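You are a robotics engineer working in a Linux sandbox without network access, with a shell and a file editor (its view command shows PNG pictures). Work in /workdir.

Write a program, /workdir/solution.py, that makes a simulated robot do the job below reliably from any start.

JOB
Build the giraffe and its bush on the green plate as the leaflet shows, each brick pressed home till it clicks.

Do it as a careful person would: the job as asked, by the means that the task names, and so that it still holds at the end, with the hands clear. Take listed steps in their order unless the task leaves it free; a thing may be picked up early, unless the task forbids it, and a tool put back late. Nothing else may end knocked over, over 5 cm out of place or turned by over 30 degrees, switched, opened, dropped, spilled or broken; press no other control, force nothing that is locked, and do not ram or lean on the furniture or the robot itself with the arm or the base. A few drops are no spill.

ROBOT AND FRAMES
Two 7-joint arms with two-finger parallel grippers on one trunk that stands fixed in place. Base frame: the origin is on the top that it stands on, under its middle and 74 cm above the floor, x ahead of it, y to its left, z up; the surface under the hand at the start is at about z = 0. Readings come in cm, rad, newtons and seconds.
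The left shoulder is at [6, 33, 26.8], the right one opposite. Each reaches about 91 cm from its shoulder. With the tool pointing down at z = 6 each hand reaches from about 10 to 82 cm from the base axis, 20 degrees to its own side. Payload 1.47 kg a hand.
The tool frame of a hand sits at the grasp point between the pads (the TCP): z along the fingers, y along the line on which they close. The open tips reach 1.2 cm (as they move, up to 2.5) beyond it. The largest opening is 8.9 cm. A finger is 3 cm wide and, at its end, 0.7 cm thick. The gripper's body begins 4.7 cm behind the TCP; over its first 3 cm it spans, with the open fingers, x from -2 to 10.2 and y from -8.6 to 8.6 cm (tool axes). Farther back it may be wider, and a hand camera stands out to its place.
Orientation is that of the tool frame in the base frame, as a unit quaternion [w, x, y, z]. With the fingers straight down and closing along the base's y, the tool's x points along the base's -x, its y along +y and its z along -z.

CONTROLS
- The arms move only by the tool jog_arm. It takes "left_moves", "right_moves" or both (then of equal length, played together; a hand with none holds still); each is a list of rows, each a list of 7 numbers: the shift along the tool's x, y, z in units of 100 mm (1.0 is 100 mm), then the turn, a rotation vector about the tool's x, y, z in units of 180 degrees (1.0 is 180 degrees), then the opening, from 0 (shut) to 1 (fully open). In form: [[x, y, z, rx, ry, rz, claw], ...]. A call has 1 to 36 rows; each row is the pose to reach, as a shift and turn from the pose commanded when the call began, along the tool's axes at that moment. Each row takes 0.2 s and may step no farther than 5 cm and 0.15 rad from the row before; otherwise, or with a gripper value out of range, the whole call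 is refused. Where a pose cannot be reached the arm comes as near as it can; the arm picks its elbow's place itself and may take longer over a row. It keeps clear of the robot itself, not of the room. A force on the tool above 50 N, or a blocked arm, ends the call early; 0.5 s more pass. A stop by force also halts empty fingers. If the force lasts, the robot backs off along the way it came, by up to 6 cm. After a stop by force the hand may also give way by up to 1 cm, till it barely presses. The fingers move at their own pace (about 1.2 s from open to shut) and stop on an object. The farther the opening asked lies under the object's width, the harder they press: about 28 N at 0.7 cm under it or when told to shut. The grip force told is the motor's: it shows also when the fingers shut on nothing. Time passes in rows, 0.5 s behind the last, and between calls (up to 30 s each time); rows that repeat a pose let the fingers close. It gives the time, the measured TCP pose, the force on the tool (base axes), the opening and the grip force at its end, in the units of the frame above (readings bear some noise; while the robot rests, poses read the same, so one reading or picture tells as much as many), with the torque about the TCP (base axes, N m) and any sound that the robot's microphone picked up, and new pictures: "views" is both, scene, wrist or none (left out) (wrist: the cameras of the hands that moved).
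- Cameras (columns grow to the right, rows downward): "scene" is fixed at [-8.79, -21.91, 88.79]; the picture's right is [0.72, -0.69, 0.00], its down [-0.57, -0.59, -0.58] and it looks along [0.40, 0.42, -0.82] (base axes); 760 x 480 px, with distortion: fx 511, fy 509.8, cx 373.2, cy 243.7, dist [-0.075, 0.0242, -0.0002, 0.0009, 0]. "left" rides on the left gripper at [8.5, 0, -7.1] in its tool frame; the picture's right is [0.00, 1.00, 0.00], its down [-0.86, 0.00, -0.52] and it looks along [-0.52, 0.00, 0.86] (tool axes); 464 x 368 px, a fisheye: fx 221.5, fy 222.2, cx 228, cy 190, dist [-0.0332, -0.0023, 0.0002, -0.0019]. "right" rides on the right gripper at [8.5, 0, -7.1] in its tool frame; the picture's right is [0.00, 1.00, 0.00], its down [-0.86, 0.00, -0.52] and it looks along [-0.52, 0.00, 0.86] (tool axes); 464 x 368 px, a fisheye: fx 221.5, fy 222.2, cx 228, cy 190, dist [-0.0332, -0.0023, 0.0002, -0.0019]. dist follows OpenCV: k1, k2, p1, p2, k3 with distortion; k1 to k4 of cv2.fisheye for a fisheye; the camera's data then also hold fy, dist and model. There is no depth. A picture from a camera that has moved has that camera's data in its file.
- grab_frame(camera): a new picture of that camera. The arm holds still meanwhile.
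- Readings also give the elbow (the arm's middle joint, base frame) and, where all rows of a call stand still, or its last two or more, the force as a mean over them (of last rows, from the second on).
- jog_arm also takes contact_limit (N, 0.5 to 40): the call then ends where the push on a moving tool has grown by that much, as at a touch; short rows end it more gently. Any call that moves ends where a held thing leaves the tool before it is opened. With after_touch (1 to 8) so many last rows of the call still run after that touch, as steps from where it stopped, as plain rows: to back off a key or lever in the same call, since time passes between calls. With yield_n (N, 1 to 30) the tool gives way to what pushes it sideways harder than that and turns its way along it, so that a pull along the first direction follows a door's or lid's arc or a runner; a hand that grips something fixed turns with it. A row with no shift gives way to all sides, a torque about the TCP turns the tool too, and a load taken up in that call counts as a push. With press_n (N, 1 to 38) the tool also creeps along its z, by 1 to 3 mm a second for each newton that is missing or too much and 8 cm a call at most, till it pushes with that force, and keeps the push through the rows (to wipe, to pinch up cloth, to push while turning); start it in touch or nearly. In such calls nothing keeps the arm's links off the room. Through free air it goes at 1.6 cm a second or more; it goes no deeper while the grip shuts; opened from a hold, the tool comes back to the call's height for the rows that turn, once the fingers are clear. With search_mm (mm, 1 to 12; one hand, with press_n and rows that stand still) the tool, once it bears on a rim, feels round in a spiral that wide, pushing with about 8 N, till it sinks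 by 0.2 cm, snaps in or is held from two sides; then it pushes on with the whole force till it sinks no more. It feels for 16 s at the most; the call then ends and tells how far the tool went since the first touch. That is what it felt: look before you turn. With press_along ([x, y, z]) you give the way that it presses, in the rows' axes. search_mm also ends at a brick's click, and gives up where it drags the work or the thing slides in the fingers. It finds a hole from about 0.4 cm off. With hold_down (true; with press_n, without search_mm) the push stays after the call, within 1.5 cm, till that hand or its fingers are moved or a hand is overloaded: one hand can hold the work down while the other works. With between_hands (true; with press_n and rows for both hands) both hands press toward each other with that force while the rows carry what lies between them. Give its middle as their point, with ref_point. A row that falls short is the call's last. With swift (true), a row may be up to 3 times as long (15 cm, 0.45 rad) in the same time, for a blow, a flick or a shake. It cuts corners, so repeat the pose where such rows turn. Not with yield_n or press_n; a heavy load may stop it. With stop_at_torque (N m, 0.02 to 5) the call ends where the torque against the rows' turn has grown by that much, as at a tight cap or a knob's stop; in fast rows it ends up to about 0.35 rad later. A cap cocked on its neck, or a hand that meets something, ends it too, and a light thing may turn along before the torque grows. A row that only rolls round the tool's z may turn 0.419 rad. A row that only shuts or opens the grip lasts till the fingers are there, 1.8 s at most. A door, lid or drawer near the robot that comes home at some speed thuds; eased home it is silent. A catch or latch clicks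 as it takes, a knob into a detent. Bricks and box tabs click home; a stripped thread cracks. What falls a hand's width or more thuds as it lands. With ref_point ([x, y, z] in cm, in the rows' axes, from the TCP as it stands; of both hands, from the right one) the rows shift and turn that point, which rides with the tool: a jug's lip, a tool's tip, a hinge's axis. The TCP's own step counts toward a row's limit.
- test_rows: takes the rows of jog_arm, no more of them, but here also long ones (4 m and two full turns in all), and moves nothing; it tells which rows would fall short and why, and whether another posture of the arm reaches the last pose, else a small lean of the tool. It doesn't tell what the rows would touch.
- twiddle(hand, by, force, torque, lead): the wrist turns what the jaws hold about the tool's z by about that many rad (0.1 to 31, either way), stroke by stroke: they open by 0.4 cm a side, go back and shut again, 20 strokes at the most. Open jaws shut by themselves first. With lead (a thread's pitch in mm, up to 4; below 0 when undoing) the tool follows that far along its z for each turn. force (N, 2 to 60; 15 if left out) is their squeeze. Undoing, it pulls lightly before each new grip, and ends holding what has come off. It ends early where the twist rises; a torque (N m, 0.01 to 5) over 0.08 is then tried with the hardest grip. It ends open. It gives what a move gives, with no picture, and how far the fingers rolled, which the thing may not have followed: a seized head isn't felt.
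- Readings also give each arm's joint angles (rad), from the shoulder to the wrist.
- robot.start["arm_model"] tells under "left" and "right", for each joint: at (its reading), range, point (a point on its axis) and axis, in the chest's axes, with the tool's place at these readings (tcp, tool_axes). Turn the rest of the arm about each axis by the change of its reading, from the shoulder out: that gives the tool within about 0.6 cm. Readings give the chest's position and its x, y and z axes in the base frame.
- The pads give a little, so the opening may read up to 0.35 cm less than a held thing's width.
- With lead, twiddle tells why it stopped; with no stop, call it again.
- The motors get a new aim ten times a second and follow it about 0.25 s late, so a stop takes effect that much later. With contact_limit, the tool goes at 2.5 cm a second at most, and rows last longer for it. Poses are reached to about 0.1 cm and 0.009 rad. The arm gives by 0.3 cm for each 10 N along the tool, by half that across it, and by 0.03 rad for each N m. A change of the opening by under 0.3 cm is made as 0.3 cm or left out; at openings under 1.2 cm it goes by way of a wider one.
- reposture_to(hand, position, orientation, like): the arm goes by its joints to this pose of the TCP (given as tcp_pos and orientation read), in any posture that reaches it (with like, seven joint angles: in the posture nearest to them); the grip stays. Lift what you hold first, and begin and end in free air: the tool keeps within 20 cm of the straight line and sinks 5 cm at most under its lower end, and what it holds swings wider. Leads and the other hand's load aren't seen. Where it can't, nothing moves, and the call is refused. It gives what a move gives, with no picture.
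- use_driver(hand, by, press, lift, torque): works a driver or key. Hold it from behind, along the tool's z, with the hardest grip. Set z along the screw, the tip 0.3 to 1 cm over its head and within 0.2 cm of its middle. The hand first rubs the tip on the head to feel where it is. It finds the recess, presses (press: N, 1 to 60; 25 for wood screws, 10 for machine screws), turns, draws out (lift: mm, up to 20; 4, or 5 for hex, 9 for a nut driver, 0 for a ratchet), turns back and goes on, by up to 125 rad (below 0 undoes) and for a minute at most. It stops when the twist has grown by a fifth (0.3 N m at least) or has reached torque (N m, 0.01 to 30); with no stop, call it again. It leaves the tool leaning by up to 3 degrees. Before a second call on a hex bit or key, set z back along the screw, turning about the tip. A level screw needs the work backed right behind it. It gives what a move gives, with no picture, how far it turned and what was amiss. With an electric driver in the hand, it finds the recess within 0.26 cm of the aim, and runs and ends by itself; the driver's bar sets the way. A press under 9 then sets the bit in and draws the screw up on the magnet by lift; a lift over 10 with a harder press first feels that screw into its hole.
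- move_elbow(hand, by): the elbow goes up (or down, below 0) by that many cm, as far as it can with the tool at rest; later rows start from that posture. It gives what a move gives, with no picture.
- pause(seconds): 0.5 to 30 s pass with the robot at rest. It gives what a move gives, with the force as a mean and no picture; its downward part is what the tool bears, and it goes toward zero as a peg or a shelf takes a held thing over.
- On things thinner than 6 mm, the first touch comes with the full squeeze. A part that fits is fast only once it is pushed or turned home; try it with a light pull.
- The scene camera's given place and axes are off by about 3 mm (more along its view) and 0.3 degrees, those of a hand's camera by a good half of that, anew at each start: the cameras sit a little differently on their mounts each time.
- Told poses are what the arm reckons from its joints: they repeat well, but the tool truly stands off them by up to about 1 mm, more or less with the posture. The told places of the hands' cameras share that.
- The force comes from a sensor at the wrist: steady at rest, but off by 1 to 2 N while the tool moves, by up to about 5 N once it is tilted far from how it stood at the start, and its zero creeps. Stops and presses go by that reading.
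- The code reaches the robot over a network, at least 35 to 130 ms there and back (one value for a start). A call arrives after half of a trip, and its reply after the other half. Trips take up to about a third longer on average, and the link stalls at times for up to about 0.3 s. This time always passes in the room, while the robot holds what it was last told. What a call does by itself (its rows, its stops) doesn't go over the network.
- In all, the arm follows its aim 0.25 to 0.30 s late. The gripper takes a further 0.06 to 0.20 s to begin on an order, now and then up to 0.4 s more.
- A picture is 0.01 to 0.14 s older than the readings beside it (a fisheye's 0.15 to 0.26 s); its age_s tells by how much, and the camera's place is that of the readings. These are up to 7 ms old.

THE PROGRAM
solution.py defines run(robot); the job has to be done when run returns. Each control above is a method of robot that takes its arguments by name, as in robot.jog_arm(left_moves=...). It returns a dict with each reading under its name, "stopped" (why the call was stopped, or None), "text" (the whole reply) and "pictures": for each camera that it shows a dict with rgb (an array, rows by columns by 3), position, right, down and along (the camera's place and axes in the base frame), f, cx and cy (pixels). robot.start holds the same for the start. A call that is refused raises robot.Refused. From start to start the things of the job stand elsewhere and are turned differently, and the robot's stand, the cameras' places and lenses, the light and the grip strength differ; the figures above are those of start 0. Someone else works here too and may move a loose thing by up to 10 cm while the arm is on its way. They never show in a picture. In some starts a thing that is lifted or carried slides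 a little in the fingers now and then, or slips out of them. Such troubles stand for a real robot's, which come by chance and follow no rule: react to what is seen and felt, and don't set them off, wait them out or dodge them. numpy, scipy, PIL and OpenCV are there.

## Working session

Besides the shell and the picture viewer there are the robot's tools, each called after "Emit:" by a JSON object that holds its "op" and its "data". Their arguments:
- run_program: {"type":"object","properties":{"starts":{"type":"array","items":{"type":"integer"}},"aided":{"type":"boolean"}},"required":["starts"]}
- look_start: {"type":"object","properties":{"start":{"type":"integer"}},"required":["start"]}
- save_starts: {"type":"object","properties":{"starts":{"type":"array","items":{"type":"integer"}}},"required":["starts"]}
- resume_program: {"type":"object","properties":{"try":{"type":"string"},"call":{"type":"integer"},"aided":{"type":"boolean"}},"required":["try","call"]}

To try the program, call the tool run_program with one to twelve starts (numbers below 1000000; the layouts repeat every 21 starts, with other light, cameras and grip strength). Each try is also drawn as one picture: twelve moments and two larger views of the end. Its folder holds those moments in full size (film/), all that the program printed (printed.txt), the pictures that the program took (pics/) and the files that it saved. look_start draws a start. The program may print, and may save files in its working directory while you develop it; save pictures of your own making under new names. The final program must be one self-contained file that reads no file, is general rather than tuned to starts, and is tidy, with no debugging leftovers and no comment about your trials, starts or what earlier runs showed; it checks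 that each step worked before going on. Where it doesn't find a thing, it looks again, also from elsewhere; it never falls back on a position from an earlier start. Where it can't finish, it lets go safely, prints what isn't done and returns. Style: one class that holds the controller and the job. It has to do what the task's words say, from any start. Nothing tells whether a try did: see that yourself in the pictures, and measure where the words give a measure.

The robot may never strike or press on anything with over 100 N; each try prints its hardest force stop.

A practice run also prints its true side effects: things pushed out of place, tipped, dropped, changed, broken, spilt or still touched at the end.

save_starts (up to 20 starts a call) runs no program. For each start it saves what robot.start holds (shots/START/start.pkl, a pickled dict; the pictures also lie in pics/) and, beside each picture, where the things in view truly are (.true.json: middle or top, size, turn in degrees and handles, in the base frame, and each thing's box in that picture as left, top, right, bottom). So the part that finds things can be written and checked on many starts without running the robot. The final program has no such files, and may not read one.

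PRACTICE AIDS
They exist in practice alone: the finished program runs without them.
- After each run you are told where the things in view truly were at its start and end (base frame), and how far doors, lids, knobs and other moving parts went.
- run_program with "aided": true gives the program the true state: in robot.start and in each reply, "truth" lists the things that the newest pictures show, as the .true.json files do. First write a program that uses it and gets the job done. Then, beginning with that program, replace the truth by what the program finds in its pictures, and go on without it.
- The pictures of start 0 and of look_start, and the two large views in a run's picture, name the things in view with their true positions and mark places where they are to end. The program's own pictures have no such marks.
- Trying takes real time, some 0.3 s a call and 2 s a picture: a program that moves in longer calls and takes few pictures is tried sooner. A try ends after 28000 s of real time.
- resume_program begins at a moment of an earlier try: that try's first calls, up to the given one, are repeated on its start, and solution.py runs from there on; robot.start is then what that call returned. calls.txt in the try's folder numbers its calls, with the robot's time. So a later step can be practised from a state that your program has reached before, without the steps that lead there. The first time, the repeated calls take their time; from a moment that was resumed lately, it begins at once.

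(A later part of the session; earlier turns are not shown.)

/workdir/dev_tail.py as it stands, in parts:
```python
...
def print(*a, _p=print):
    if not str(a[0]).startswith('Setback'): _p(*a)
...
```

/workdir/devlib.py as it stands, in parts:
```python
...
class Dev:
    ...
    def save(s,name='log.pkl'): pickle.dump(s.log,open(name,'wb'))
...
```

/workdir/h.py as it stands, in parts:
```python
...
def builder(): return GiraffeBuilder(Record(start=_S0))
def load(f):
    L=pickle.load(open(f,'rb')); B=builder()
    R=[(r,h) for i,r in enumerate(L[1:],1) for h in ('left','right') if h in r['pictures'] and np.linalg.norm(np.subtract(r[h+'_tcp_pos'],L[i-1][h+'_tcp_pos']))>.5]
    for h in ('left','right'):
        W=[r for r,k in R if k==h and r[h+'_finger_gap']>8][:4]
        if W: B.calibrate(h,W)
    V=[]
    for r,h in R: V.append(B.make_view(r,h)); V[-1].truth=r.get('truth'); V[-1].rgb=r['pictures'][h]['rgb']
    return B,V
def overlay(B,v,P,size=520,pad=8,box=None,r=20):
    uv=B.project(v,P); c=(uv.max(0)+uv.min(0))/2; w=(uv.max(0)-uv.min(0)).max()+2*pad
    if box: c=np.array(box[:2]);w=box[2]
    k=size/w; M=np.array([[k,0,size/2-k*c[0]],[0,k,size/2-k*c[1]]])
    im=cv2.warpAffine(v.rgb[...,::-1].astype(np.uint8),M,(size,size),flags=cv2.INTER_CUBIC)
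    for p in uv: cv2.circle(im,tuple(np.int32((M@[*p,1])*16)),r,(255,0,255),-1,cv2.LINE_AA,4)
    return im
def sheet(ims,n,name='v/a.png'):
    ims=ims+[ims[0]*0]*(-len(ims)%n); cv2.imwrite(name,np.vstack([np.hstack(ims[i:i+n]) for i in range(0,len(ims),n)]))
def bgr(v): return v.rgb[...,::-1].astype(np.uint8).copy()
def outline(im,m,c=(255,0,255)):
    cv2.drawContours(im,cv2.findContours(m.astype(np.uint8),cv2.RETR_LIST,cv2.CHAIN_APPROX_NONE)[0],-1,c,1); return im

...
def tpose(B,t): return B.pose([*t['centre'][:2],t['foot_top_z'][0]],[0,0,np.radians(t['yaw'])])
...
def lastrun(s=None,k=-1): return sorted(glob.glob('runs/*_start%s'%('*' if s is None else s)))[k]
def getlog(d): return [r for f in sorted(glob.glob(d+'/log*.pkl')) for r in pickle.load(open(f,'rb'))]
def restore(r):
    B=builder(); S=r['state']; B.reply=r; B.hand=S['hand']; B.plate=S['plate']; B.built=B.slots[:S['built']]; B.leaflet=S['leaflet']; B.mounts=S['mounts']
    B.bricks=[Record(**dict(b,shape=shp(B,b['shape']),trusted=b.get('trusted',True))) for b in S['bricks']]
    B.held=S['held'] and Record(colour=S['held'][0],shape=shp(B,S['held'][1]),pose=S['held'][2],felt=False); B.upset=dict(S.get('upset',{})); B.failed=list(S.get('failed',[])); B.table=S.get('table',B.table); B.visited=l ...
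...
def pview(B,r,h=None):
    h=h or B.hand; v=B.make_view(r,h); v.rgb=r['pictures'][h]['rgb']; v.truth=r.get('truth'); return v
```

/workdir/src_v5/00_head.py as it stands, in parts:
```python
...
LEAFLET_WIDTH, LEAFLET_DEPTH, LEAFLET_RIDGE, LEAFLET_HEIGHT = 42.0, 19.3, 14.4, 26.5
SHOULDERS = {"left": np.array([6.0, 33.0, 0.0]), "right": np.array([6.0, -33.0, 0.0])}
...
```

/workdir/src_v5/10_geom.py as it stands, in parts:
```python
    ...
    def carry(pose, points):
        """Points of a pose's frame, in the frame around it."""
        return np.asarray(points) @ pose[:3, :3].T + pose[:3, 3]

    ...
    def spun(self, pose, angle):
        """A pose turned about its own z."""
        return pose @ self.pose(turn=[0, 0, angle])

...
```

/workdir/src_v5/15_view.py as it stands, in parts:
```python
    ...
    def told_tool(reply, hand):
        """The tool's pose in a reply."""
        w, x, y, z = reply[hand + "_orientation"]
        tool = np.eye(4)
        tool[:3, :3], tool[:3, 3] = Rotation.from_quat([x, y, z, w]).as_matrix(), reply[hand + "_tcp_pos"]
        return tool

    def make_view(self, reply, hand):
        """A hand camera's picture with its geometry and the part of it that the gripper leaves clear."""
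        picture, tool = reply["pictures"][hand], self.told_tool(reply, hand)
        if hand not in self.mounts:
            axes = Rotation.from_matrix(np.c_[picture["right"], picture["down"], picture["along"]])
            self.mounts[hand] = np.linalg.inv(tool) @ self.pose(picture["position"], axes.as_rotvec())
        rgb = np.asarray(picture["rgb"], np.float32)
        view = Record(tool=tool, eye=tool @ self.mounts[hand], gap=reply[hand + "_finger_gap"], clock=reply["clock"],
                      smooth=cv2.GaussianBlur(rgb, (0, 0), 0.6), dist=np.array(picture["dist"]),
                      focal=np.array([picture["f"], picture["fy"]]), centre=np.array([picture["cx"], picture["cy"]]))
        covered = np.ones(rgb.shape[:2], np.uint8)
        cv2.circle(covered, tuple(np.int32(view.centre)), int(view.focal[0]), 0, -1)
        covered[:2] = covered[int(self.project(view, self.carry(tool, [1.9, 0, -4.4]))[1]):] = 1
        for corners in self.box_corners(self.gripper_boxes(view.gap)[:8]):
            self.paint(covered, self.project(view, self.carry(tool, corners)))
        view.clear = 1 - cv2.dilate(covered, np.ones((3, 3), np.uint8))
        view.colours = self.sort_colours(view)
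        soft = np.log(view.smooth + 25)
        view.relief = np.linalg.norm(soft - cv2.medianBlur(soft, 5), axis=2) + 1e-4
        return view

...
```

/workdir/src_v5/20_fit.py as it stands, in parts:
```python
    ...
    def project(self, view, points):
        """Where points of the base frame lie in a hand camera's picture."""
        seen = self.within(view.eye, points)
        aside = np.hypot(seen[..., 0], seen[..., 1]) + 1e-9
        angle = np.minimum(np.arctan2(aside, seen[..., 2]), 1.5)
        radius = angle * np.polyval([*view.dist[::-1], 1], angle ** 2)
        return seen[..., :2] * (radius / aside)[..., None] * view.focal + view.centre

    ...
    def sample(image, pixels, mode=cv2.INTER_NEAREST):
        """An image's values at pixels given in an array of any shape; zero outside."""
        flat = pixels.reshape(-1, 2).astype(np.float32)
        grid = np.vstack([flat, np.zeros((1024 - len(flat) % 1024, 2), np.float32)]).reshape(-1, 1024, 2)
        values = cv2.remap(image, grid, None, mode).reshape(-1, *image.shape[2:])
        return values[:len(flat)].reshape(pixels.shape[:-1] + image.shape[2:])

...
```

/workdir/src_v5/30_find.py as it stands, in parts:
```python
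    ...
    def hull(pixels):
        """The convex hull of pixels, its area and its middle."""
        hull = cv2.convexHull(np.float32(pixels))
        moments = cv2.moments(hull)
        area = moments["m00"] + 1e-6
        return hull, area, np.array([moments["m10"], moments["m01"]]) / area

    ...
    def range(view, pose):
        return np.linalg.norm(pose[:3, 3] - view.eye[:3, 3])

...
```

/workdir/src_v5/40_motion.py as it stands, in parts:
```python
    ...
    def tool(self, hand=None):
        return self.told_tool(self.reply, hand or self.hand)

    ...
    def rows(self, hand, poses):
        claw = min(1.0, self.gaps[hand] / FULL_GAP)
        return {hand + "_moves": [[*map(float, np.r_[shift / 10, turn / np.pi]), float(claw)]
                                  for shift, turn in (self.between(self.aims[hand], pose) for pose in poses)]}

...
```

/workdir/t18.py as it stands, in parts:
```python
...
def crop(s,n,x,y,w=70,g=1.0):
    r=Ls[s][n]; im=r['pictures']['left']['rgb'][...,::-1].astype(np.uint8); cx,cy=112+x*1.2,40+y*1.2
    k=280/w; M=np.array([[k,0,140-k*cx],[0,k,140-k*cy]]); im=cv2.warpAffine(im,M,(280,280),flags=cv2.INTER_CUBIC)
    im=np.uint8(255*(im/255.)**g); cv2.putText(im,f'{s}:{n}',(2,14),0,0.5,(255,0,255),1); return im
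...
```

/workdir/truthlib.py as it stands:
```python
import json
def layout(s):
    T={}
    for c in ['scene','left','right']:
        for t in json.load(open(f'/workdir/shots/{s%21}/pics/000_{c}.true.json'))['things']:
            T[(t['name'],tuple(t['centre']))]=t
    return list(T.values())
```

```bash
cd /workdir && cat > tb.py <<'EOF'
"""tb.py batches: estimated against true offset at the last look before the first touch"""
from h import *
import re
B=builder(); rows=[]
for d in sorted(sum((glob.glob('runs/%s_*'%b) for b in sys.argv[1:]),[])):
    L={r['n']:r for r in getlog(d)}; step=None; last=None; done=False
    for l in open(d+'/trace.txt'):
        if ' STEP ' in l: step=int(l.split('STEP ')[1].split()[0]); done=False; last=None
        m=re.match(r'  #(\d+) aim \[(.*?)\].*held \[(.*?)\] \((\S+), (\S+)\)',l)
        if m and not done: last=(int(m[1]),np.array(m[2].split(),float),np.array(m[3].split(),float),float(m[4]))
        if ' touch ' in l and ' F ' in l and last and not done:
            done=True; n,sh,hp,sc=last; r=L[n]; T=r.get('truth') or []; h=r['state']['hand']; tool=B.told_tool(r,h); slot=B.slots[step]
            touch=float(l.split('touch ')[1].split()[0])
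            pl=[t for t in T if 'plate' in t['name']]; c=(tool@np.r_[hp,1])[:3]+[0,0,1.2]
            hb=[t for t in T if np.linalg.norm(t['centre']-c)<1.0]
            if not pl or not hb: continue
            P=tpose(B,pl[0]); est=r['state']['plate']
            if P[:2,0]@est[:2,0]<0: P=B.spun(P,np.pi)
            need=tool[:3,:3].T@((P@slot.place)[:3,3]-np.r_[hb[0]['centre'][:2],hb[0]['foot_top_z'][0]])
            hz=tool[:3,:3].T@(np.r_[hb[0]['centre'][:2],hb[0]['foot_top_z'][0]]-tool[:3,3])-hp
            rows.append((int(d.split('start')[1]),step,*(need-sh),touch,sc,*hz))
R=np.array(rows); np.save('/tmp/tb.npy',R)
print(len(R),'mean',R[:,2:5].mean(0),'sd',R[:,2:5].std(0))
for s in np.unique(R[:,1]): q=R[R[:,1]==s]; print('step',int(s),len(q),q[:,2:6].mean(0).round(2),q[:,2:5].std(0).round(2),'held err',q[:,7:].mean(0).round(2))
for s in np.unique(R[:,0]): q=R[R[:,0]==s]; print(int(s),q[:,2:6].mean(0).round(2),q[:,2:4].std(0).round(2),end='; ')
print('\ncorr x~touch',np.polyfit(R[:,5],R[:,2],1),np.corrcoef(R[:,5],R[:,2])[0,1])
EOF
python tb.py 022 023
```

```text
343 mean [-0.051  0.016  0.007] sd [0.066 0.051 0.061]
step 0 23 [-0.04 -0.    0.01  0.01] [0.04 0.04 0.04] held err [0.06 0.01 0.01]
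step 1 22 [-0.06  0.01  0.03  0.01] [0.06 0.04 0.07] held err [ 0.07 -0.01 -0.01]
step 2 22 [-0.03  0.02  0.    0.03] [0.07 0.05 0.05] held err [ 0.07 -0.    0.01]
step 3 22 [-0.03  0.01  0.01  0.03] [0.04 0.04 0.03] held err [0.04 0.   0.01]
step 4 22 [0.   0.01 0.   0.03] [0.07 0.05 0.07] held err [ 0.03 -0.    0.02]
step 5 22 [-0.03  0.01 -0.    0.04] [0.05 0.04 0.05] held err [0.04 0.01 0.01]
step 6 24 [-0.06 -0.    0.01  0.07] [0.06 0.07 0.04] held err [ 0.08  0.01 -0.01]
step 7 22 [-0.06 -0.    0.    0.06] [0.06 0.05 0.04] held err [ 0.06  0.02 -0.  ]
step 8 22 [-0.06  0.01  0.    0.05] [0.05 0.05 0.04] held err [ 0.06  0.01 -0.01]
step 9 22 [-0.06  0.02 -0.04  0.09] [0.08 0.04 0.1 ] held err [ 0.05 -0.01  0.02]
step 10 23 [-0.07  0.03  0.    0.06] [0.08 0.04 0.06] held err [0.07 0.   0.01]
step 11 23 [-0.07  0.02  0.02  0.02] [0.06 0.05 0.06] held err [ 0.07  0.01 -0.  ]
step 12 23 [-0.06  0.01  0.04  0.03] [0.07 0.06 0.07] held err [0.05 0.01 0.01]
step 13 26 [-0.07  0.04 -0.01  0.13] [0.06 0.05 0.05] held err [ 0.07 -0.    0.02]
step 14 23 [-0.06  0.04  0.02  0.07] [0.08 0.06 0.08] held err [ 0.06 -0.01  0.  ]
step 15 2 [-0.11  0.03 -0.02  0.08] [0.03 0.   0.01] held err [ 0.1  -0.01  0.  ]
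105 [-0.04  0.01  0.01  0.04] [0.05 0.03]; 106 [-0.03  0.03 -0.03  0.06] [0.05 0.05]; 107 [-0.09  0.01  0.03  0.01] [0.05 0.05]; 108 [-0.04  0.01 -0.01  0.05] [0.08 0.05]; 109 [-0.05 -0.01  0.01  0.03] [0.05 0.05]; 110 [-0.07  0.    0.    0.04] [0.04 0.04]; 111 [-0.03 -0.    0.01  0.02] [0.04 0.05]; 112 [-0.12  0.03  0.02  0.03] [0.1  0.05]; 113 [ 0.    0.01 -0.02  0.07] [0.05 0.04]; 114 [-0.05  0.01  0.03  0.01] [0.06 0.06]; 115 [-0.02 -0.03 -0.04  0.08] [0.05 0.06]; 116 [-0.08  0.02  0.05  0.12] [0.06 0.05]; 117 [-0.03  0.03 -0.02  0.07] [0.08 0.04]; 118 [-0.1  -0.    0.07 -0.03] [0.05 0.04]; 119 [-0.02  0.02 -0.02  0.08] [0.05 0.04]; 120 [-0.04  0.06 -0.02  0.06] [0.06 0.04]; 121 [-0.    0.   -0.    0.05] [0.06 0.05]; 122 [-0.02  0.04 -0.02  0.05] [0.06 0.05]; 123 [-0.07  0.06  0.02  0.  ] [0.05 0.03]; 124 [-0.08  0.01  0.    0.04] [0.05 0.04]; 125 [-0.04  0.03  0.01  0.04] [0.04 0.05]; 
corr x~touch [ 0.134 -0.058] 0.16573496769521706
```

```bash
cd /workdir && ls runs/023_start118/film | tail -5; python -c "
from PIL import Image; print(Image.open('runs/023_start118/film.png').size)"
```

```text
07_326s.png
08_407s.png
09_562s.png
10_658s.png
11_730s.png
(1280, 1000)
```

```bash
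cd /workdir && cat > endv.py <<'EOF'
"""endv.py batch: the model in the last hand picture of each run, cropped"""
from h import *
ims=[]
for d in sorted(glob.glob('runs/%s_*'%sys.argv[1])):
    if len(sys.argv)>2 and d.split('start')[1] not in sys.argv[2:]: continue
    L=[r for r in pickle.load(open(sorted(glob.glob(d+'/log*.pkl'))[-1],'rb'))]
    R=[r for r in L if r['state']['hand'] in r.get('pictures',{})]
    if len(R)<2: R=[r for r in getlog(d) if r['state']['hand'] in r.get('pictures',{})]
    for r in R[-2:]:
        B=restore(r); v=pview(B,r); s=B.slots[14]
        P=B.carry(B.plate@s.place,np.vstack([s.shape.corners,s.shape.corners+[0,0,2.4]]))
        im=overlay(B,v,P,size=256,pad=6,r=0); cv2.putText(im,d.split('start')[1],(4,14),0,.5,(0,0,255),1); ims.append(im)
sheet(ims,6)
EOF
python endv.py 023
```

```text
(no output)
```

View /workdir/v/a.png

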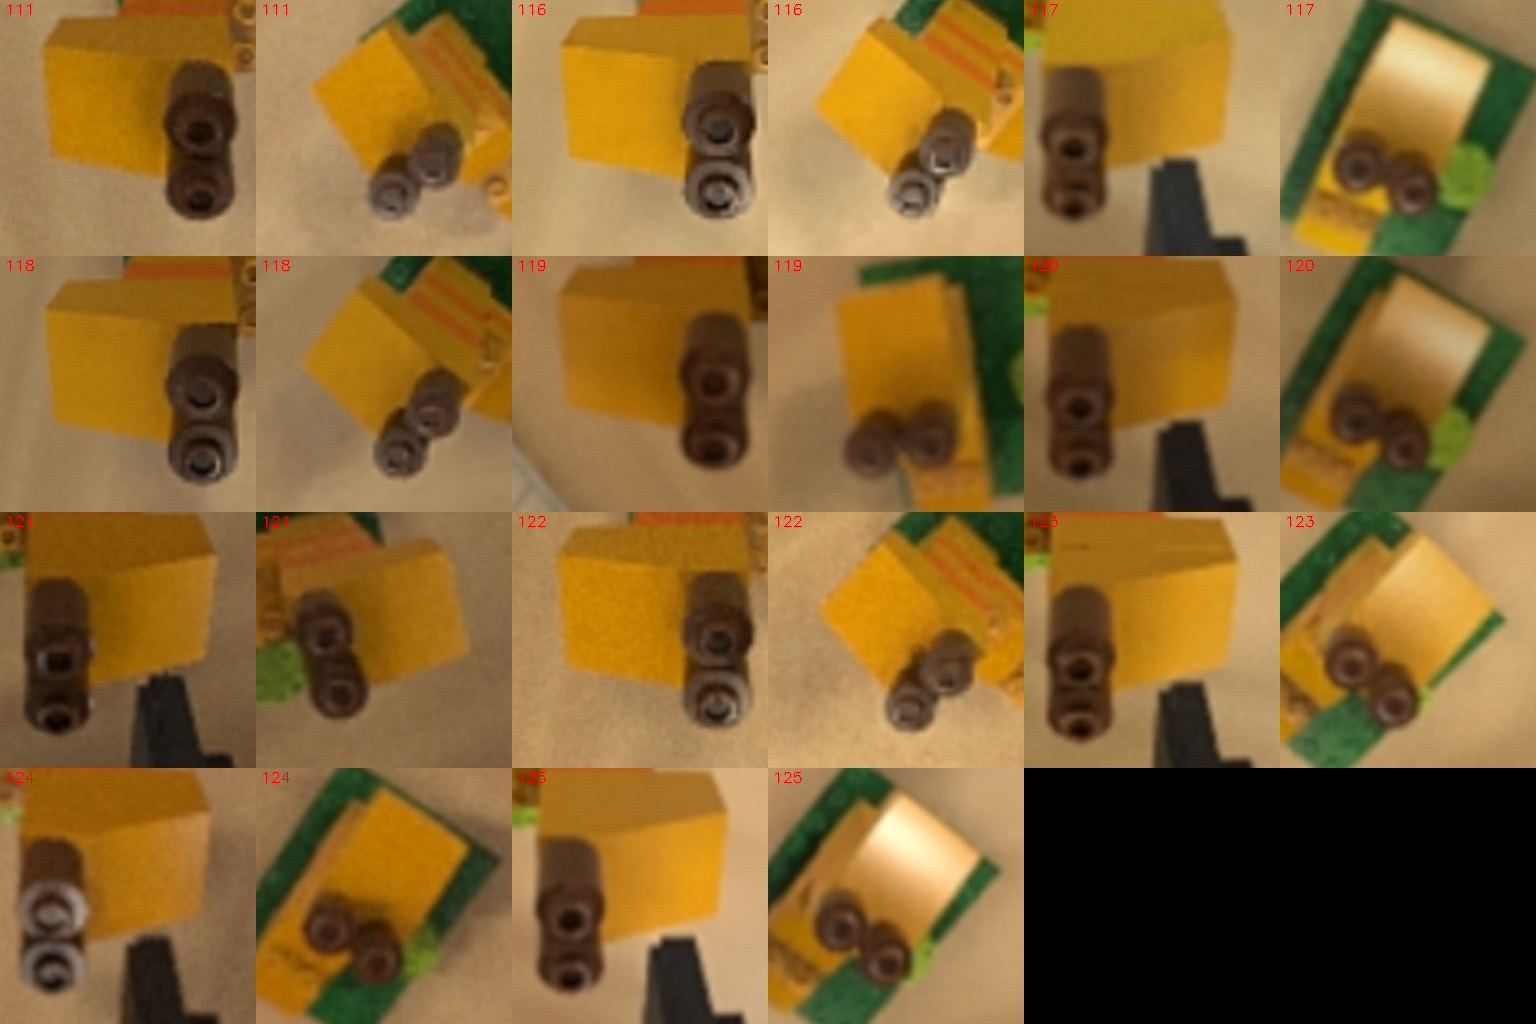

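```bash
cd /workdir && cat > leafv.py <<'EOF'
"""leafv.py batch..: the leaflet's page, rectified from the best hand picture of each run"""
from h import *
ims=[]
for d in sorted(sum((glob.glob('runs/%s_*'%b) for b in sys.argv[1:]),[])):
    L=pickle.load(open(d+'/log00.pkl','rb')); lf=[r['state']['leaflet'] for r in L if r['state']['leaflet'] is not None][0]
    B=restore(L[-1]); W,H=500,360
    u,w=np.meshgrid(np.linspace(21,-21,W),np.linspace(1,0,H)); P=B.carry(lf,np.dstack([w*LEAFLET_RIDGE,u,w*LEAFLET_HEIGHT]).reshape(-1,3))
    best=None
    for r in L:
        for h in ('left','right','scene'):
            if h in r.get('pictures',{}) and h!='scene':
                v=pview(B,r,h); uv=B.project(v,P[::997]); s=B.sample(v.clear,uv).mean(); a=B.hull(uv)[1]*s**4
                if best is None or a>best[0]: best=(a,v)
    v=best[1]; uv=B.project(v,P).reshape(H,W,2).astype(np.float32)
    im=cv2.remap(bgr(v),uv[...,0],uv[...,1],cv2.INTER_CUBIC); cv2.putText(im,d.split('start')[1],(4,14),0,.5,(0,0,255),1); ims.append(im)
sheet(ims[:12],4)
EOF
python leafv.py 023; ls shots/0/pics shots/0; cat shots/0/pics/*scene*.true.json | head -c 600
```

```text
shots/0:
pics
start.pkl

shots/0/pics:
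000_left.json
000_left.png
000_left.true.json
000_right.json
000_right.png
000_right.true.json
000_scene.json
000_scene.png
000_scene.true.json
{"time_s": 0.0, "things": [{"name": "green base plate", "centre": [26.1, 19.9, 0.5], "size": [12.8, 9.6, 1.1], "yaw": 152.0, "tilt": 0, "foot_top_z": [0.0, 1.1], "box": [319, 253, 392, 308]}, {"name": "brown two-by-two brick", "centre": [16.4, 32.9, 1.2], "size": [3.2, 3.2, 2.3], "yaw": -40.0, "tilt": 0, "foot_top_z": [0.0, 2.3], "box": [268, 258, 286, 277]}, {"name": "brown two-by-two brick", "centre": [28.5, 46.0, 1.2], "size": [3.2, 3.2, 2.3], "yaw": -93.0, "tilt": 0, "foot_top_z": [0.0, 2.3], "box": [274, 191, 295, 210]}, {"name": "light green round brick", "centre": [29.9, 33.8, 1.2], "siTraceback (most recent call last):
  File "/workdir/leafv.py", line 12, in <module>
    v=pview(B,r,h); uv=B.project(v,P[::997]); s=B.sample(v.clear,uv).mean(); a=B.hull(uv)[1]*s**4
  File "/workdir/h.py", line 45, in pview
    h=h or B.hand; v=B.make_view(r,h); v.rgb=r['pictures'][h]['rgb']; v.truth=r.get('truth'); return v
                     ~~~~~~~~~~~^^^^^
  File "<string>", line 264, in make_view
  File "<string>", line 257, in told_tool
KeyError: 'left_orientation'
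```

View /workdir/v/a.png

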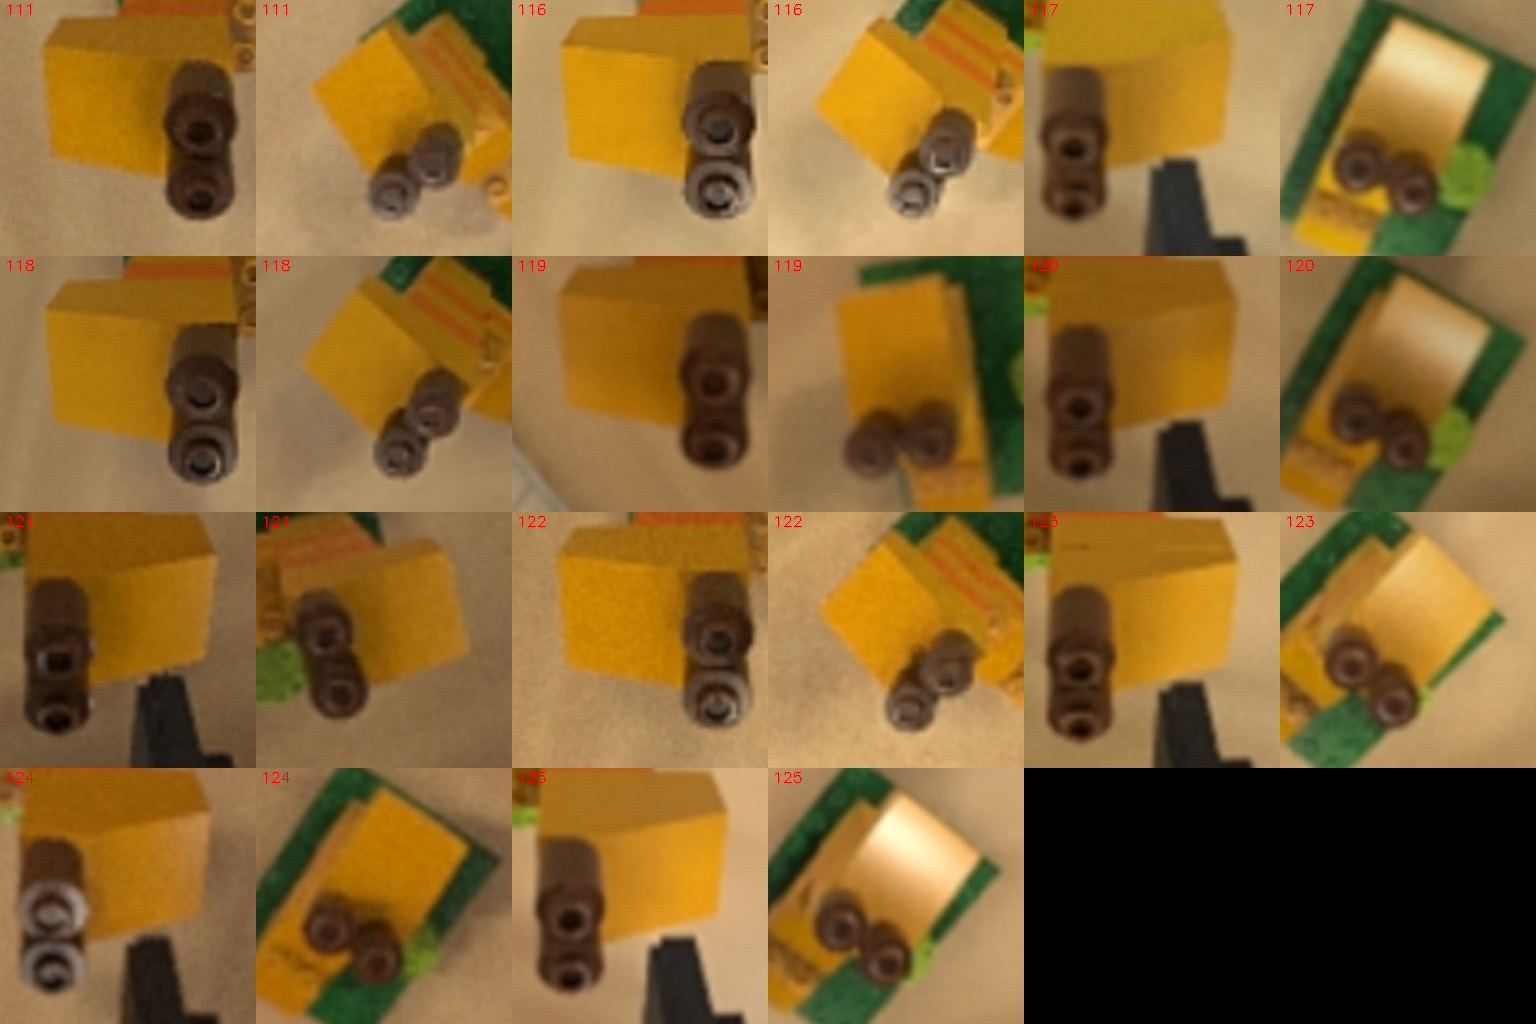

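```bash
cd /workdir && cat > leafv.py <<'EOF'
from h import *
ims=[];B=builder();seen={}
for d in sorted(glob.glob('runs/02[23]_*')):
    k=int(d.split('start')[1])%21
    if k in seen: continue
    L=pickle.load(open(d+'/log00.pkl','rb')); seen[k]=[r['state']['leaflet'] for r in L if r['state']['leaflet'] is not None][0]
for k in list(range(21))+[31,40,42]:
    p=pickle.load(open(f'shots/{k}/start.pkl','rb'))['pictures']['scene']; W,H=300,215
    u,w=np.meshgrid(np.linspace(21,-21,W),np.linspace(1,0,H)); P=B.carry(seen[k%21],np.dstack([w*LEAFLET_RIDGE,u,w*LEAFLET_HEIGHT]).reshape(-1,3))
    R=np.array([p['right'],p['down'],p['along']]); K=np.array([[p['f'],0,p['cx']],[0,p.get('fy',p['f']),p['cy']],[0,0,1]])
    uv=cv2.projectPoints((P-p['position'])@R.T,np.zeros(3),np.zeros(3),K,np.array(p['dist']))[0].reshape(H,W,2).astype(np.float32)
    im=cv2.remap(p['rgb'][...,::-1].astype(np.uint8),uv[...,0],uv[...,1],cv2.INTER_CUBIC); cv2.putText(im,str(k),(4,14),0,.5,(0,0,255),1); ims.append(im)
sheet(ims,6)
EOF
python leafv.py
```

```text
(no output)
```

View /workdir/v/a.png

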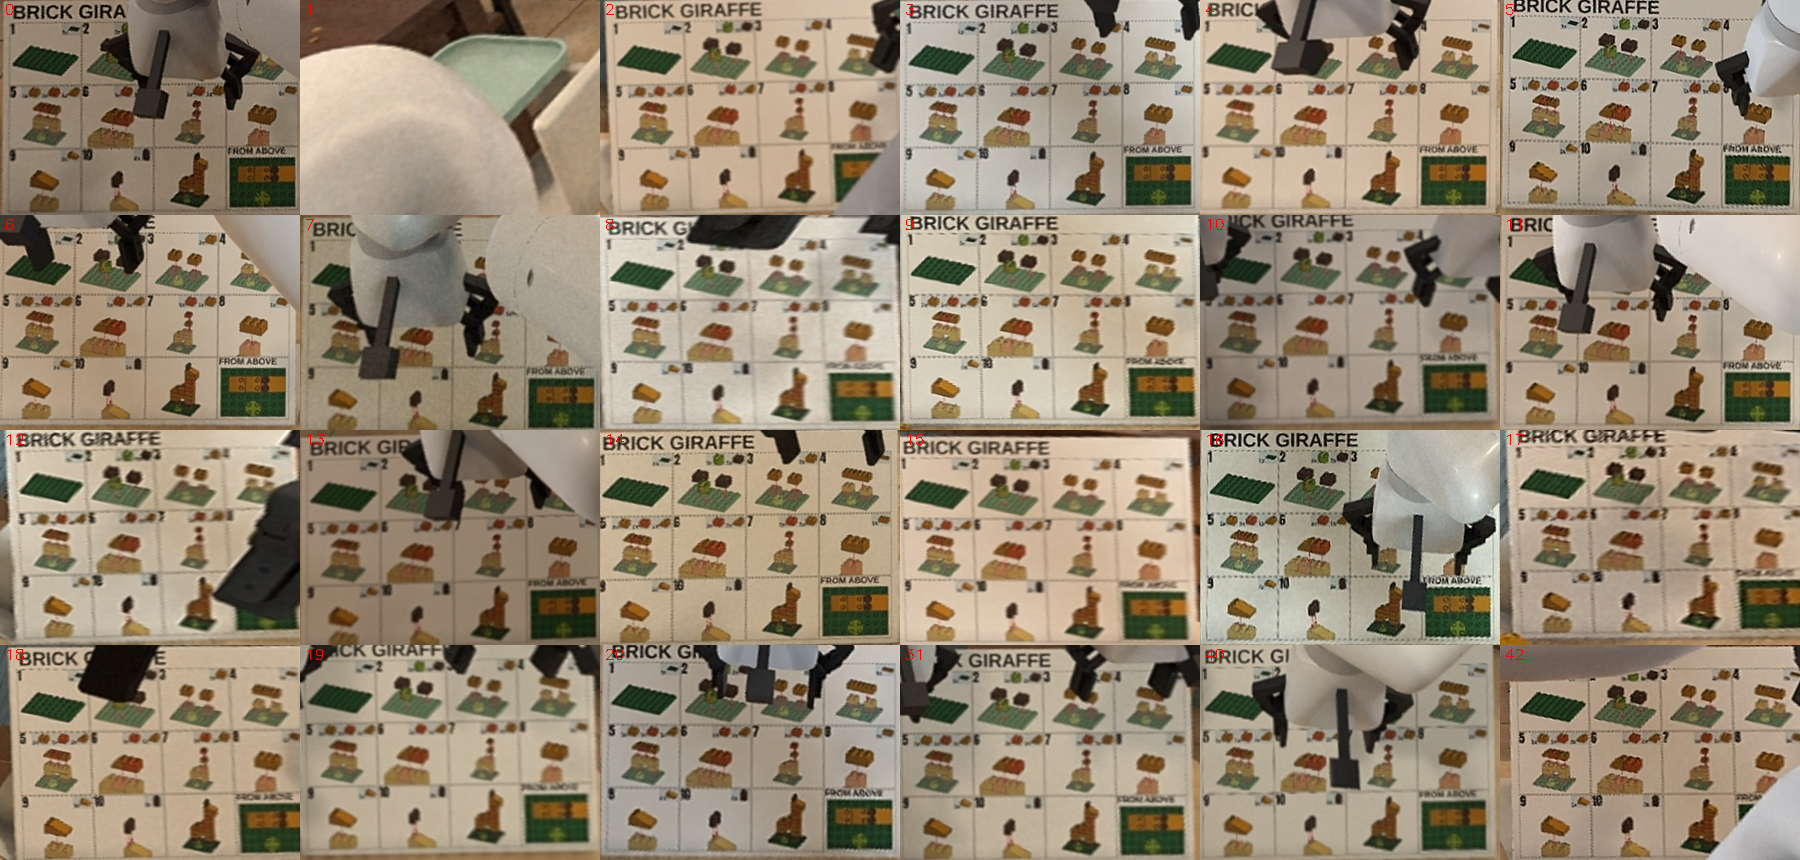

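```bash
cd /workdir && grep -h survey runs/022_start106/trace.txt | cut -c1-100; ls runs | grep -w -e '.*_start1' ; python - <<'EOF'
from PIL import Image
a=Image.open('/workdir/shots/1/pics/000_scene.png'); b=Image.open('/workdir/runs/022_start106/film.png').convert('RGB').crop((0,0,640,400))
c=Image.new('RGB',(1400,480)); c.paste(a,(0,0)); c.paste(b,(760,0)); c.save('/workdir/v/a.png')
EOF
```

```text
#11 survey plate [25.86 13.63] 16 leaflet [46.5 79.5] ['b1x1 round', 'b1x1 round?', 'b1x1 round?', '
005_start1
006_start1
007_start1
```

View /workdir/v/a.png

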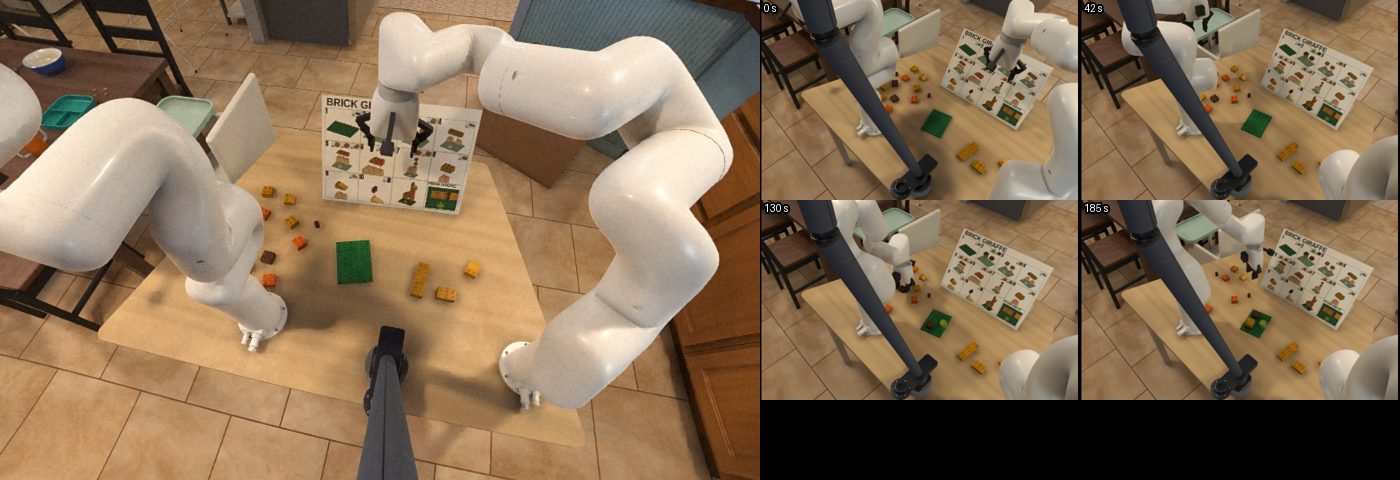

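```bash
cd /workdir && for d in runs/02[23]_*; do echo -n "${d##*start}: "; grep -h survey $d/trace.txt | sed 's/.*leaflet \(\[[^]]*\]\).*/\1/' | tr '\n' ' '; done; echo; cat > tl.py <<'EOF'
from h import *
def survey_views(d):
    L=pickle.load(open(d+'/log00.pkl','rb')); r0=next(r for r in L if r['state']['leaflet'] is not None); B=restore(r0)
    V=[pview(B,r,h) for r in L if r['n']<r0['n'] and r['call']=='jog_arm' for h in ('left','right') if h in r['pictures']]
    return B,V
def evid(B,V):
    cell=.5; x, y = np.meshgrid(np.arange(15, 85, cell), np.arange(-80, 80, cell), indexing="ij"); ground = np.dstack([x, y, 0 * x])
    paper, table, seen = (np.zeros(x.shape, np.float32) for _ in range(3))
    for view in V:
        pixels = B.project(view, ground); near = np.linalg.norm(ground - view.eye[:3, 3], axis=2) < 70
        paper += near * B.sample(view.colours["pale"], pixels); table += near * B.sample(view.colours["table"], pixels); seen += near * B.sample(view.clear, pixels)
    return np.where(table > 0.3 * seen, -1, paper / np.maximum(seen, 1))
if __name__=='__main__':
    B,V=survey_views('runs/022_start106'); E=evid(B,V)
    e=cv2.resize(np.uint8(127*(E+1))[::-1,::-1],(928,368),interpolation=cv2.INTER_NEAREST); e=np.dstack([e]*3)
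    ims=[outline(bgr(v),v.colours['pale']) for v in V]+[e[:,:464],e[:,464:]]
    sheet([ims[i] for i in (0,1,2,3,4,5,8,9)],4)
EOF
python tl.py
```

```text
105: [48. 15.] 106: [46.5 79.5] 107: [50.  12.5] 108: [48.  21.5] 109: [43.5 19.5] 110: [46. 20.] 111: [49.5  8.5] 112: [49.5 10.5] [49.5 10. ] 113: [41.5 11.5] [41.5 11.5] 114: [41. 17.] 115: [ 42.5 -22. ] 116: [49.  10.5] [49.  10.5] [49.  10.5] [49.5 11. ] 111: [49.5  8. ] 116: [49.  10.5] [49.  10.5] 117: [43.  15.5] 118: [48.5 16. ] 119: [49. 23.] 120: [44.5 14. ] 121: [48.  16.5] 122: [41.5 13. ] 123: [44. 13.] 124: [ 43.5 -27.5] 125: [41.5  7.5] 
```

View /workdir/v/a.png

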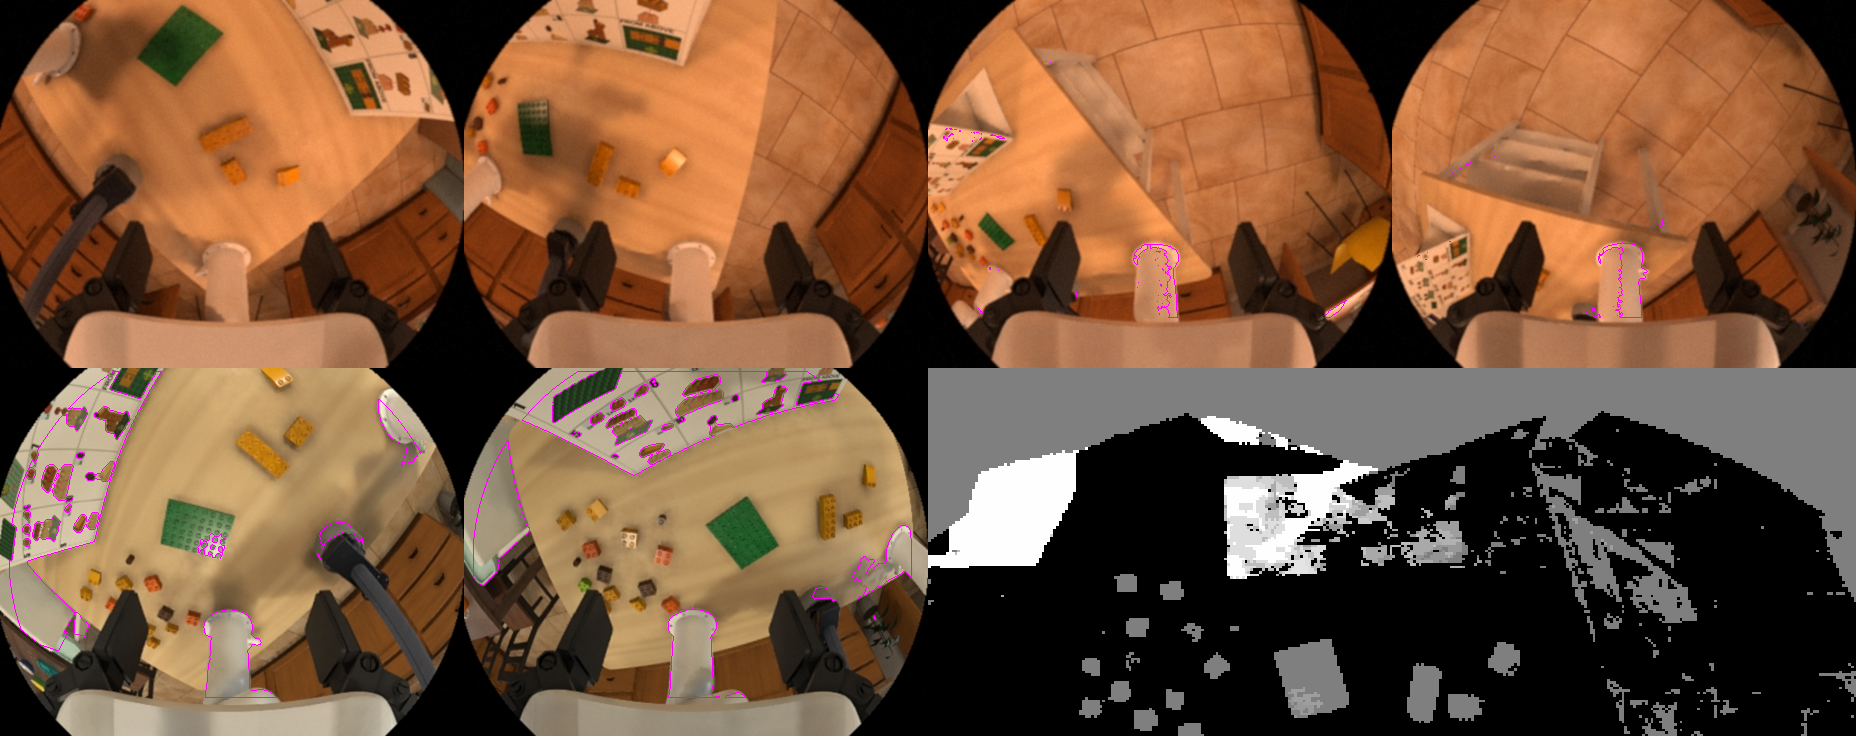

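```bash
cd /workdir && cat src/15_view.py; cat > tw.py <<'EOF'
from h import *
from tl import survey_views
def tint(v):
    red, green, blue = np.moveaxis(np.log(v.smooth + 6), 2, 0); return np.dstack([green - red, blue - green, red])
x,y=np.meshgrid(np.arange(12,36,1.),np.arange(-28,29,1.)); G=np.dstack([x,y,0*x]).reshape(-1,3)
for d in sorted(glob.glob('runs/02[23]_*'))+sorted(glob.glob('runs/01[0-9]_*')):
    try: B,V=survey_views(d)
    except Exception as e: continue
    o=d[5:].replace('start','')
    for h in ('left','right'):
        S=[];P=[]
        for v in V:
            if np.allclose(v.tool[:3,3],v.tool[:3,3]) and (np.linalg.norm(v.tool[:2,3]-SHOULDERS[h][:2])-36)**2<1:
                uv=B.project(v,G); ok=(B.sample(v.clear,uv)>.5)&(np.linalg.norm(G-v.eye[:3,3],axis=1)<1.4*v.eye[2,3]+5); S.append(B.sample(tint(v),uv[ok]))
        S=np.vstack(S); o+=f' {h[0]} {len(S)} {np.median(S,0).round(2)}'
    print(o.replace('  ',' '))
EOF
python tw.py
```

```text
    # -------------------------------------------------- gripper and hand camera

    @staticmethod
    def tip(gap):
        """How far the finger tips reach beyond the TCP at this opening."""
        return np.sqrt(5.5 ** 2 - (gap / 2 - 0.9) ** 2) - 3.0

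    def gripper_boxes(self, gap):
        """Low and high corners, in the tool frame, of boxes round the fingers and then the body."""
        tip, inner = self.tip(gap), gap / 2
        finger = np.array([[[-1.6, inner, tip - 2.0], [1.6, inner + 0.75, tip]],
                           [[-1.6, inner, -4.7], [1.6, inner + 1.35, tip - 0.45]],
                           [[-1.9, inner, -4.7], [1.9, inner + 2.0, tip - 3.9]],
                           [[-1.9, inner, -4.7], [1.9, min(inner + 4.3, 8.6), tip - 5.0]]])
        span = min(max(inner + 4.3, 6.4), 8.6)
        body = [[[-2.2, -span, -8.0], [2.2, span, -4.7]], [[0, -3.5, -11.0], [11.0, 3.5, -4.7]],
                [[-5.0, -6.0, -32.0], [5.0, 6.0, -7.7]]]
        return np.vstack([finger, np.sort(finger * [1, -1, 1], axis=1), body])

    @staticmethod
    def box_corners(boxes):
        return np.array([list(product(*box.T)) for box in boxes])

    def finger_edges(self, gap):
        """The outline of the finger ends as the hand's camera sees it."""
        tip, edges = self.tip(gap) - 0.21, []
        for side in (-1, 1):
            pad, back = side * (gap / 2 + 0.02), side * (gap / 2 + 0.7)
            edges += [self.line((-1.46, pad, tip - 0.3), (-1.46, pad, tip - 2.4)),
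                      self.line((-1.1, pad, tip), (1.0, pad, tip)),
                      self.line((1.6, back, tip - 0.2), (1.6, back, tip - 1.6)),
                      self.line((1.58, pad + side * 0.08, tip - 0.1), (1.58, back - side * 0.1, tip - 0.1), 2, 0.12)]
        return np.vstack(edges)

    @staticmethod
    def told_tool(reply, hand):
        """The tool's pose in a reply."""
        w, x, y, z = reply[hand + "_orientation"]
        tool = np.eye(4)
        tool[:3, :3], tool[:3, 3] = Rotation.from_quat([x, y, z, w]).as_matrix(), reply[hand + "_tcp_pos"]
        return tool

    def make_view(self, reply, hand):
        """A hand camera's picture with its geometry and the part of it that the gripper leaves clear."""
        picture, tool = reply["pictures"][hand], self.told_tool(reply, hand)
        if hand not in self.mounts:
            axes = Rotation.from_matrix(np.c_[picture["right"], picture["down"], picture["along"]])
            self.mounts[hand] = np.linalg.inv(tool) @ self.pose(picture["position"], axes.as_rotvec())
        rgb = np.asarray(picture["rgb"], np.float32)
        view = Record(tool=tool, eye=tool @ self.mounts[hand], gap=reply[hand + "_finger_gap"], clock=reply["clock"],
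                      smooth=cv2.GaussianBlur(rgb, (0, 0), 0.6), dist=np.array(picture["dist"]),
                      focal=np.array([picture["f"], picture["fy"]]), centre=np.array([picture["cx"], picture["cy"]]))
        covered = np.ones(rgb.shape[:2], np.uint8)
        cv2.circle(covered, tuple(np.int32(view.centre)), int(view.focal[0]), 0, -1)
        covered[:2] = covered[int(self.project(view, self.carry(tool, [1.9, 0, -4.4]))[1]):] = 1
        for corners in self.box_corners(self.gripper_boxes(view.gap)[:8]):
            self.paint(covered, self.project(view, self.carry(tool, corners)))
        view.clear = 1 - cv2.dilate(covered, np.ones((3, 3), np.uint8))
        view.colours = self.sort_colours(view)
        soft = np.log(view.smooth + 25)
        view.relief = np.linalg.norm(soft - cv2.medianBlur(soft, 5), axis=2) + 1e-4
        return view

    @staticmethod
    def paint(mask, pixels, value=1):
        """Fills the convex hull of these pixels."""
        cv2.fillConvexPoly(mask, cv2.convexHull(np.int32(np.round(pixels * 16))), value, cv2.LINE_8, 4)
        return mask

    def calibrate(self, hand, replies):
        """Corrects where the camera sits on the hand, from how the fingers lie in its pictures."""
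        fits = []
        for reply in replies:
            view = self.make_view(reply, hand)
            edges = self.finger_edges(view.gap)
            for depth in (-0.5, 0, 0.5):
                fit = self.fit(view, view.tool @ self.pose([0, 0, depth]), lambda pose: edges,
                               [0.5] * 3 + [1e-4] * 3, (8, 6, 4, 2.5, 1.5, 1.5))
                fits.append((fit.score, self.within(view.tool, fit.pose[:3, 3])))
        best = max(score for score, _ in fits)
        self.mounts[hand][:3, 3] -= np.median([shift for score, shift in fits if score > best - 0.1], axis=0)

022_105 l 2937 [-0.26 -0.38 5.15] r 2945 [-0.25 -0.36 5.16]
022_106 l 2930 [-0.2 -0.39 5.2 ] r 2945 [-0.49 -0.59 5.27]
022_107 l 2946 [-0.18 -0.32 5.03] r 2944 [-0.19 -0.31 5.15]
022_108 l 2947 [-0.21 -0.39 5.19] r 2951 [-0.23 -0.4  5.12]
022_109 l 2928 [-0.24 -0.41 5.08] r 2947 [-0.23 -0.39 5. ]
022_110 l 2929 [-0.22 -0.39 5.17] r 2929 [-0.24 -0.39 5.31]
022_111 l 2936 [-0.21 -0.34 5.05] r 2942 [-0.19 -0.32 5. ]
022_112 l 2928 [-0.19 -0.36 5.1 ] r 2937 [-0.23 -0.4  5.14]
022_113 l 2942 [-0.23 -0.35 5.28] r 2950 [-0.22 -0.35 5.38]
022_114 l 2923 [-0.21 -0.33 5.07] r 2937 [-0.24 -0.36 5.23]
022_115 l 2950 [-0.23 -0.39 5.12] r 2939 [-0.22 -0.41 5.17]
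022_116 l 2940 [-0.18 -0.36 5.21] r 2954 [-0.22 -0.38 5.11]
023_111 l 2932 [-0.21 -0.34 5.05] r 2939 [-0.19 -0.32 5.01]
023_116 l 2942 [-0.18 -0.36 5.21] r 2944 [-0.22 -0.38 5.12]
023_117 l 2933 [-0.16 -0.35 5.23] r 2940 [-0.19 -0.35 5.22]
023_118 l 2943 [-0.2 -0.34 5.01] r 2940 [-0.23 -0.35 5.1 ]
023_119 l 2940 [-0.25 -0.42 5.03] r 2944 [-0.28 -0.43 5.23]
023_120 l 2935 [-0.23 -0.42 5.08] r 2933 [-0.22 -0.41 5.08]
023_121 l 2932 [-0.24 -0.38 4.95] r 2932 [-0.24 -0.36 4.96]
023_122 l 2940 [-0.22 -0.41 5.21] r 2933 [-0.21 -0.4  5.18]
023_123 l 2949 [-0.2 -0.38 5.34] r 2947 [-0.19 -0.34 5.39]
023_124 l 2939 [-0.24 -0.37 4.93] r 2941 [-0.26 -0.38 5.07]
023_125 l 2926 [-0.21 -0.34 5.14] r 2933 [-0.25 -0.35 5.13]
```

Emit:
{"op": "save_starts", "data": {"starts": [200,201,202,203,204,205,206,207,208,209,210,211,212,213,214,215,216,217,218,219]}}

```text
shots/200: start.pkl, pics/000_scene.true.json, pics/000_right.true.json, pics/000_left.true.json
shots/201: start.pkl, pics/000_scene.true.json, pics/000_right.true.json, pics/000_left.true.json
shots/202: start.pkl, pics/000_scene.true.json, pics/000_right.true.json, pics/000_left.true.json
shots/203: start.pkl, pics/000_scene.true.json, pics/000_right.true.json, pics/000_left.true.json
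shots/204: start.pkl, pics/000_scene.true.json, pics/000_right.true.json, pics/000_left.true.json
shots/205: start.pkl, pics/000_scene.true.json, pics/000_right.true.json, pics/000_left.true.json
shots/206: start.pkl, pics/000_scene.true.json, pics/000_right.true.json, pics/000_left.true.json
shots/207: start.pkl, pics/000_scene.true.json, pics/000_right.true.json, pics/000_left.true.json
shots/208: start.pkl, pics/000_scene.true.json, pics/000_right.true.json, pics/000_left.true.json
shots/209: start.pkl, pics/000_scene.true.json, pics/000_right.true.json, pics/000_left.true.json
shots/210: start.pkl, pics/000_scene.true.json, pics/000_right.true.json, pics/000_left.true.json
shots/211: start.pkl, pics/000_scene.true.json, pics/000_right.true.json, pics/000_left.true.json
shots/212: start.pkl, pics/000_scene.true.json, pics/000_right.true.json, pics/000_left.true.json
shots/213: start.pkl, pics/000_scene.true.json, pics/000_right.true.json, pics/000_left.true.json
shots/214: start.pkl, pics/000_scene.true.json, pics/000_right.true.json, pics/000_left.true.json
shots/215: start.pkl, pics/000_scene.true.json, pics/000_right.true.json, pics/000_left.true.json
shots/216: start.pkl, pics/000_scene.true.json, pics/000_right.true.json, pics/000_left.true.json
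shots/217: start.pkl, pics/000_scene.true.json, pics/000_right.true.json, pics/000_left.true.json
shots/218: start.pkl, pics/000_scene.true.json, pics/000_right.true.json, pics/000_left.true.json
shots/219: start.pkl, pics/000_scene.true.json, pics/000_right.true.json, pics/000_left.true.json
```

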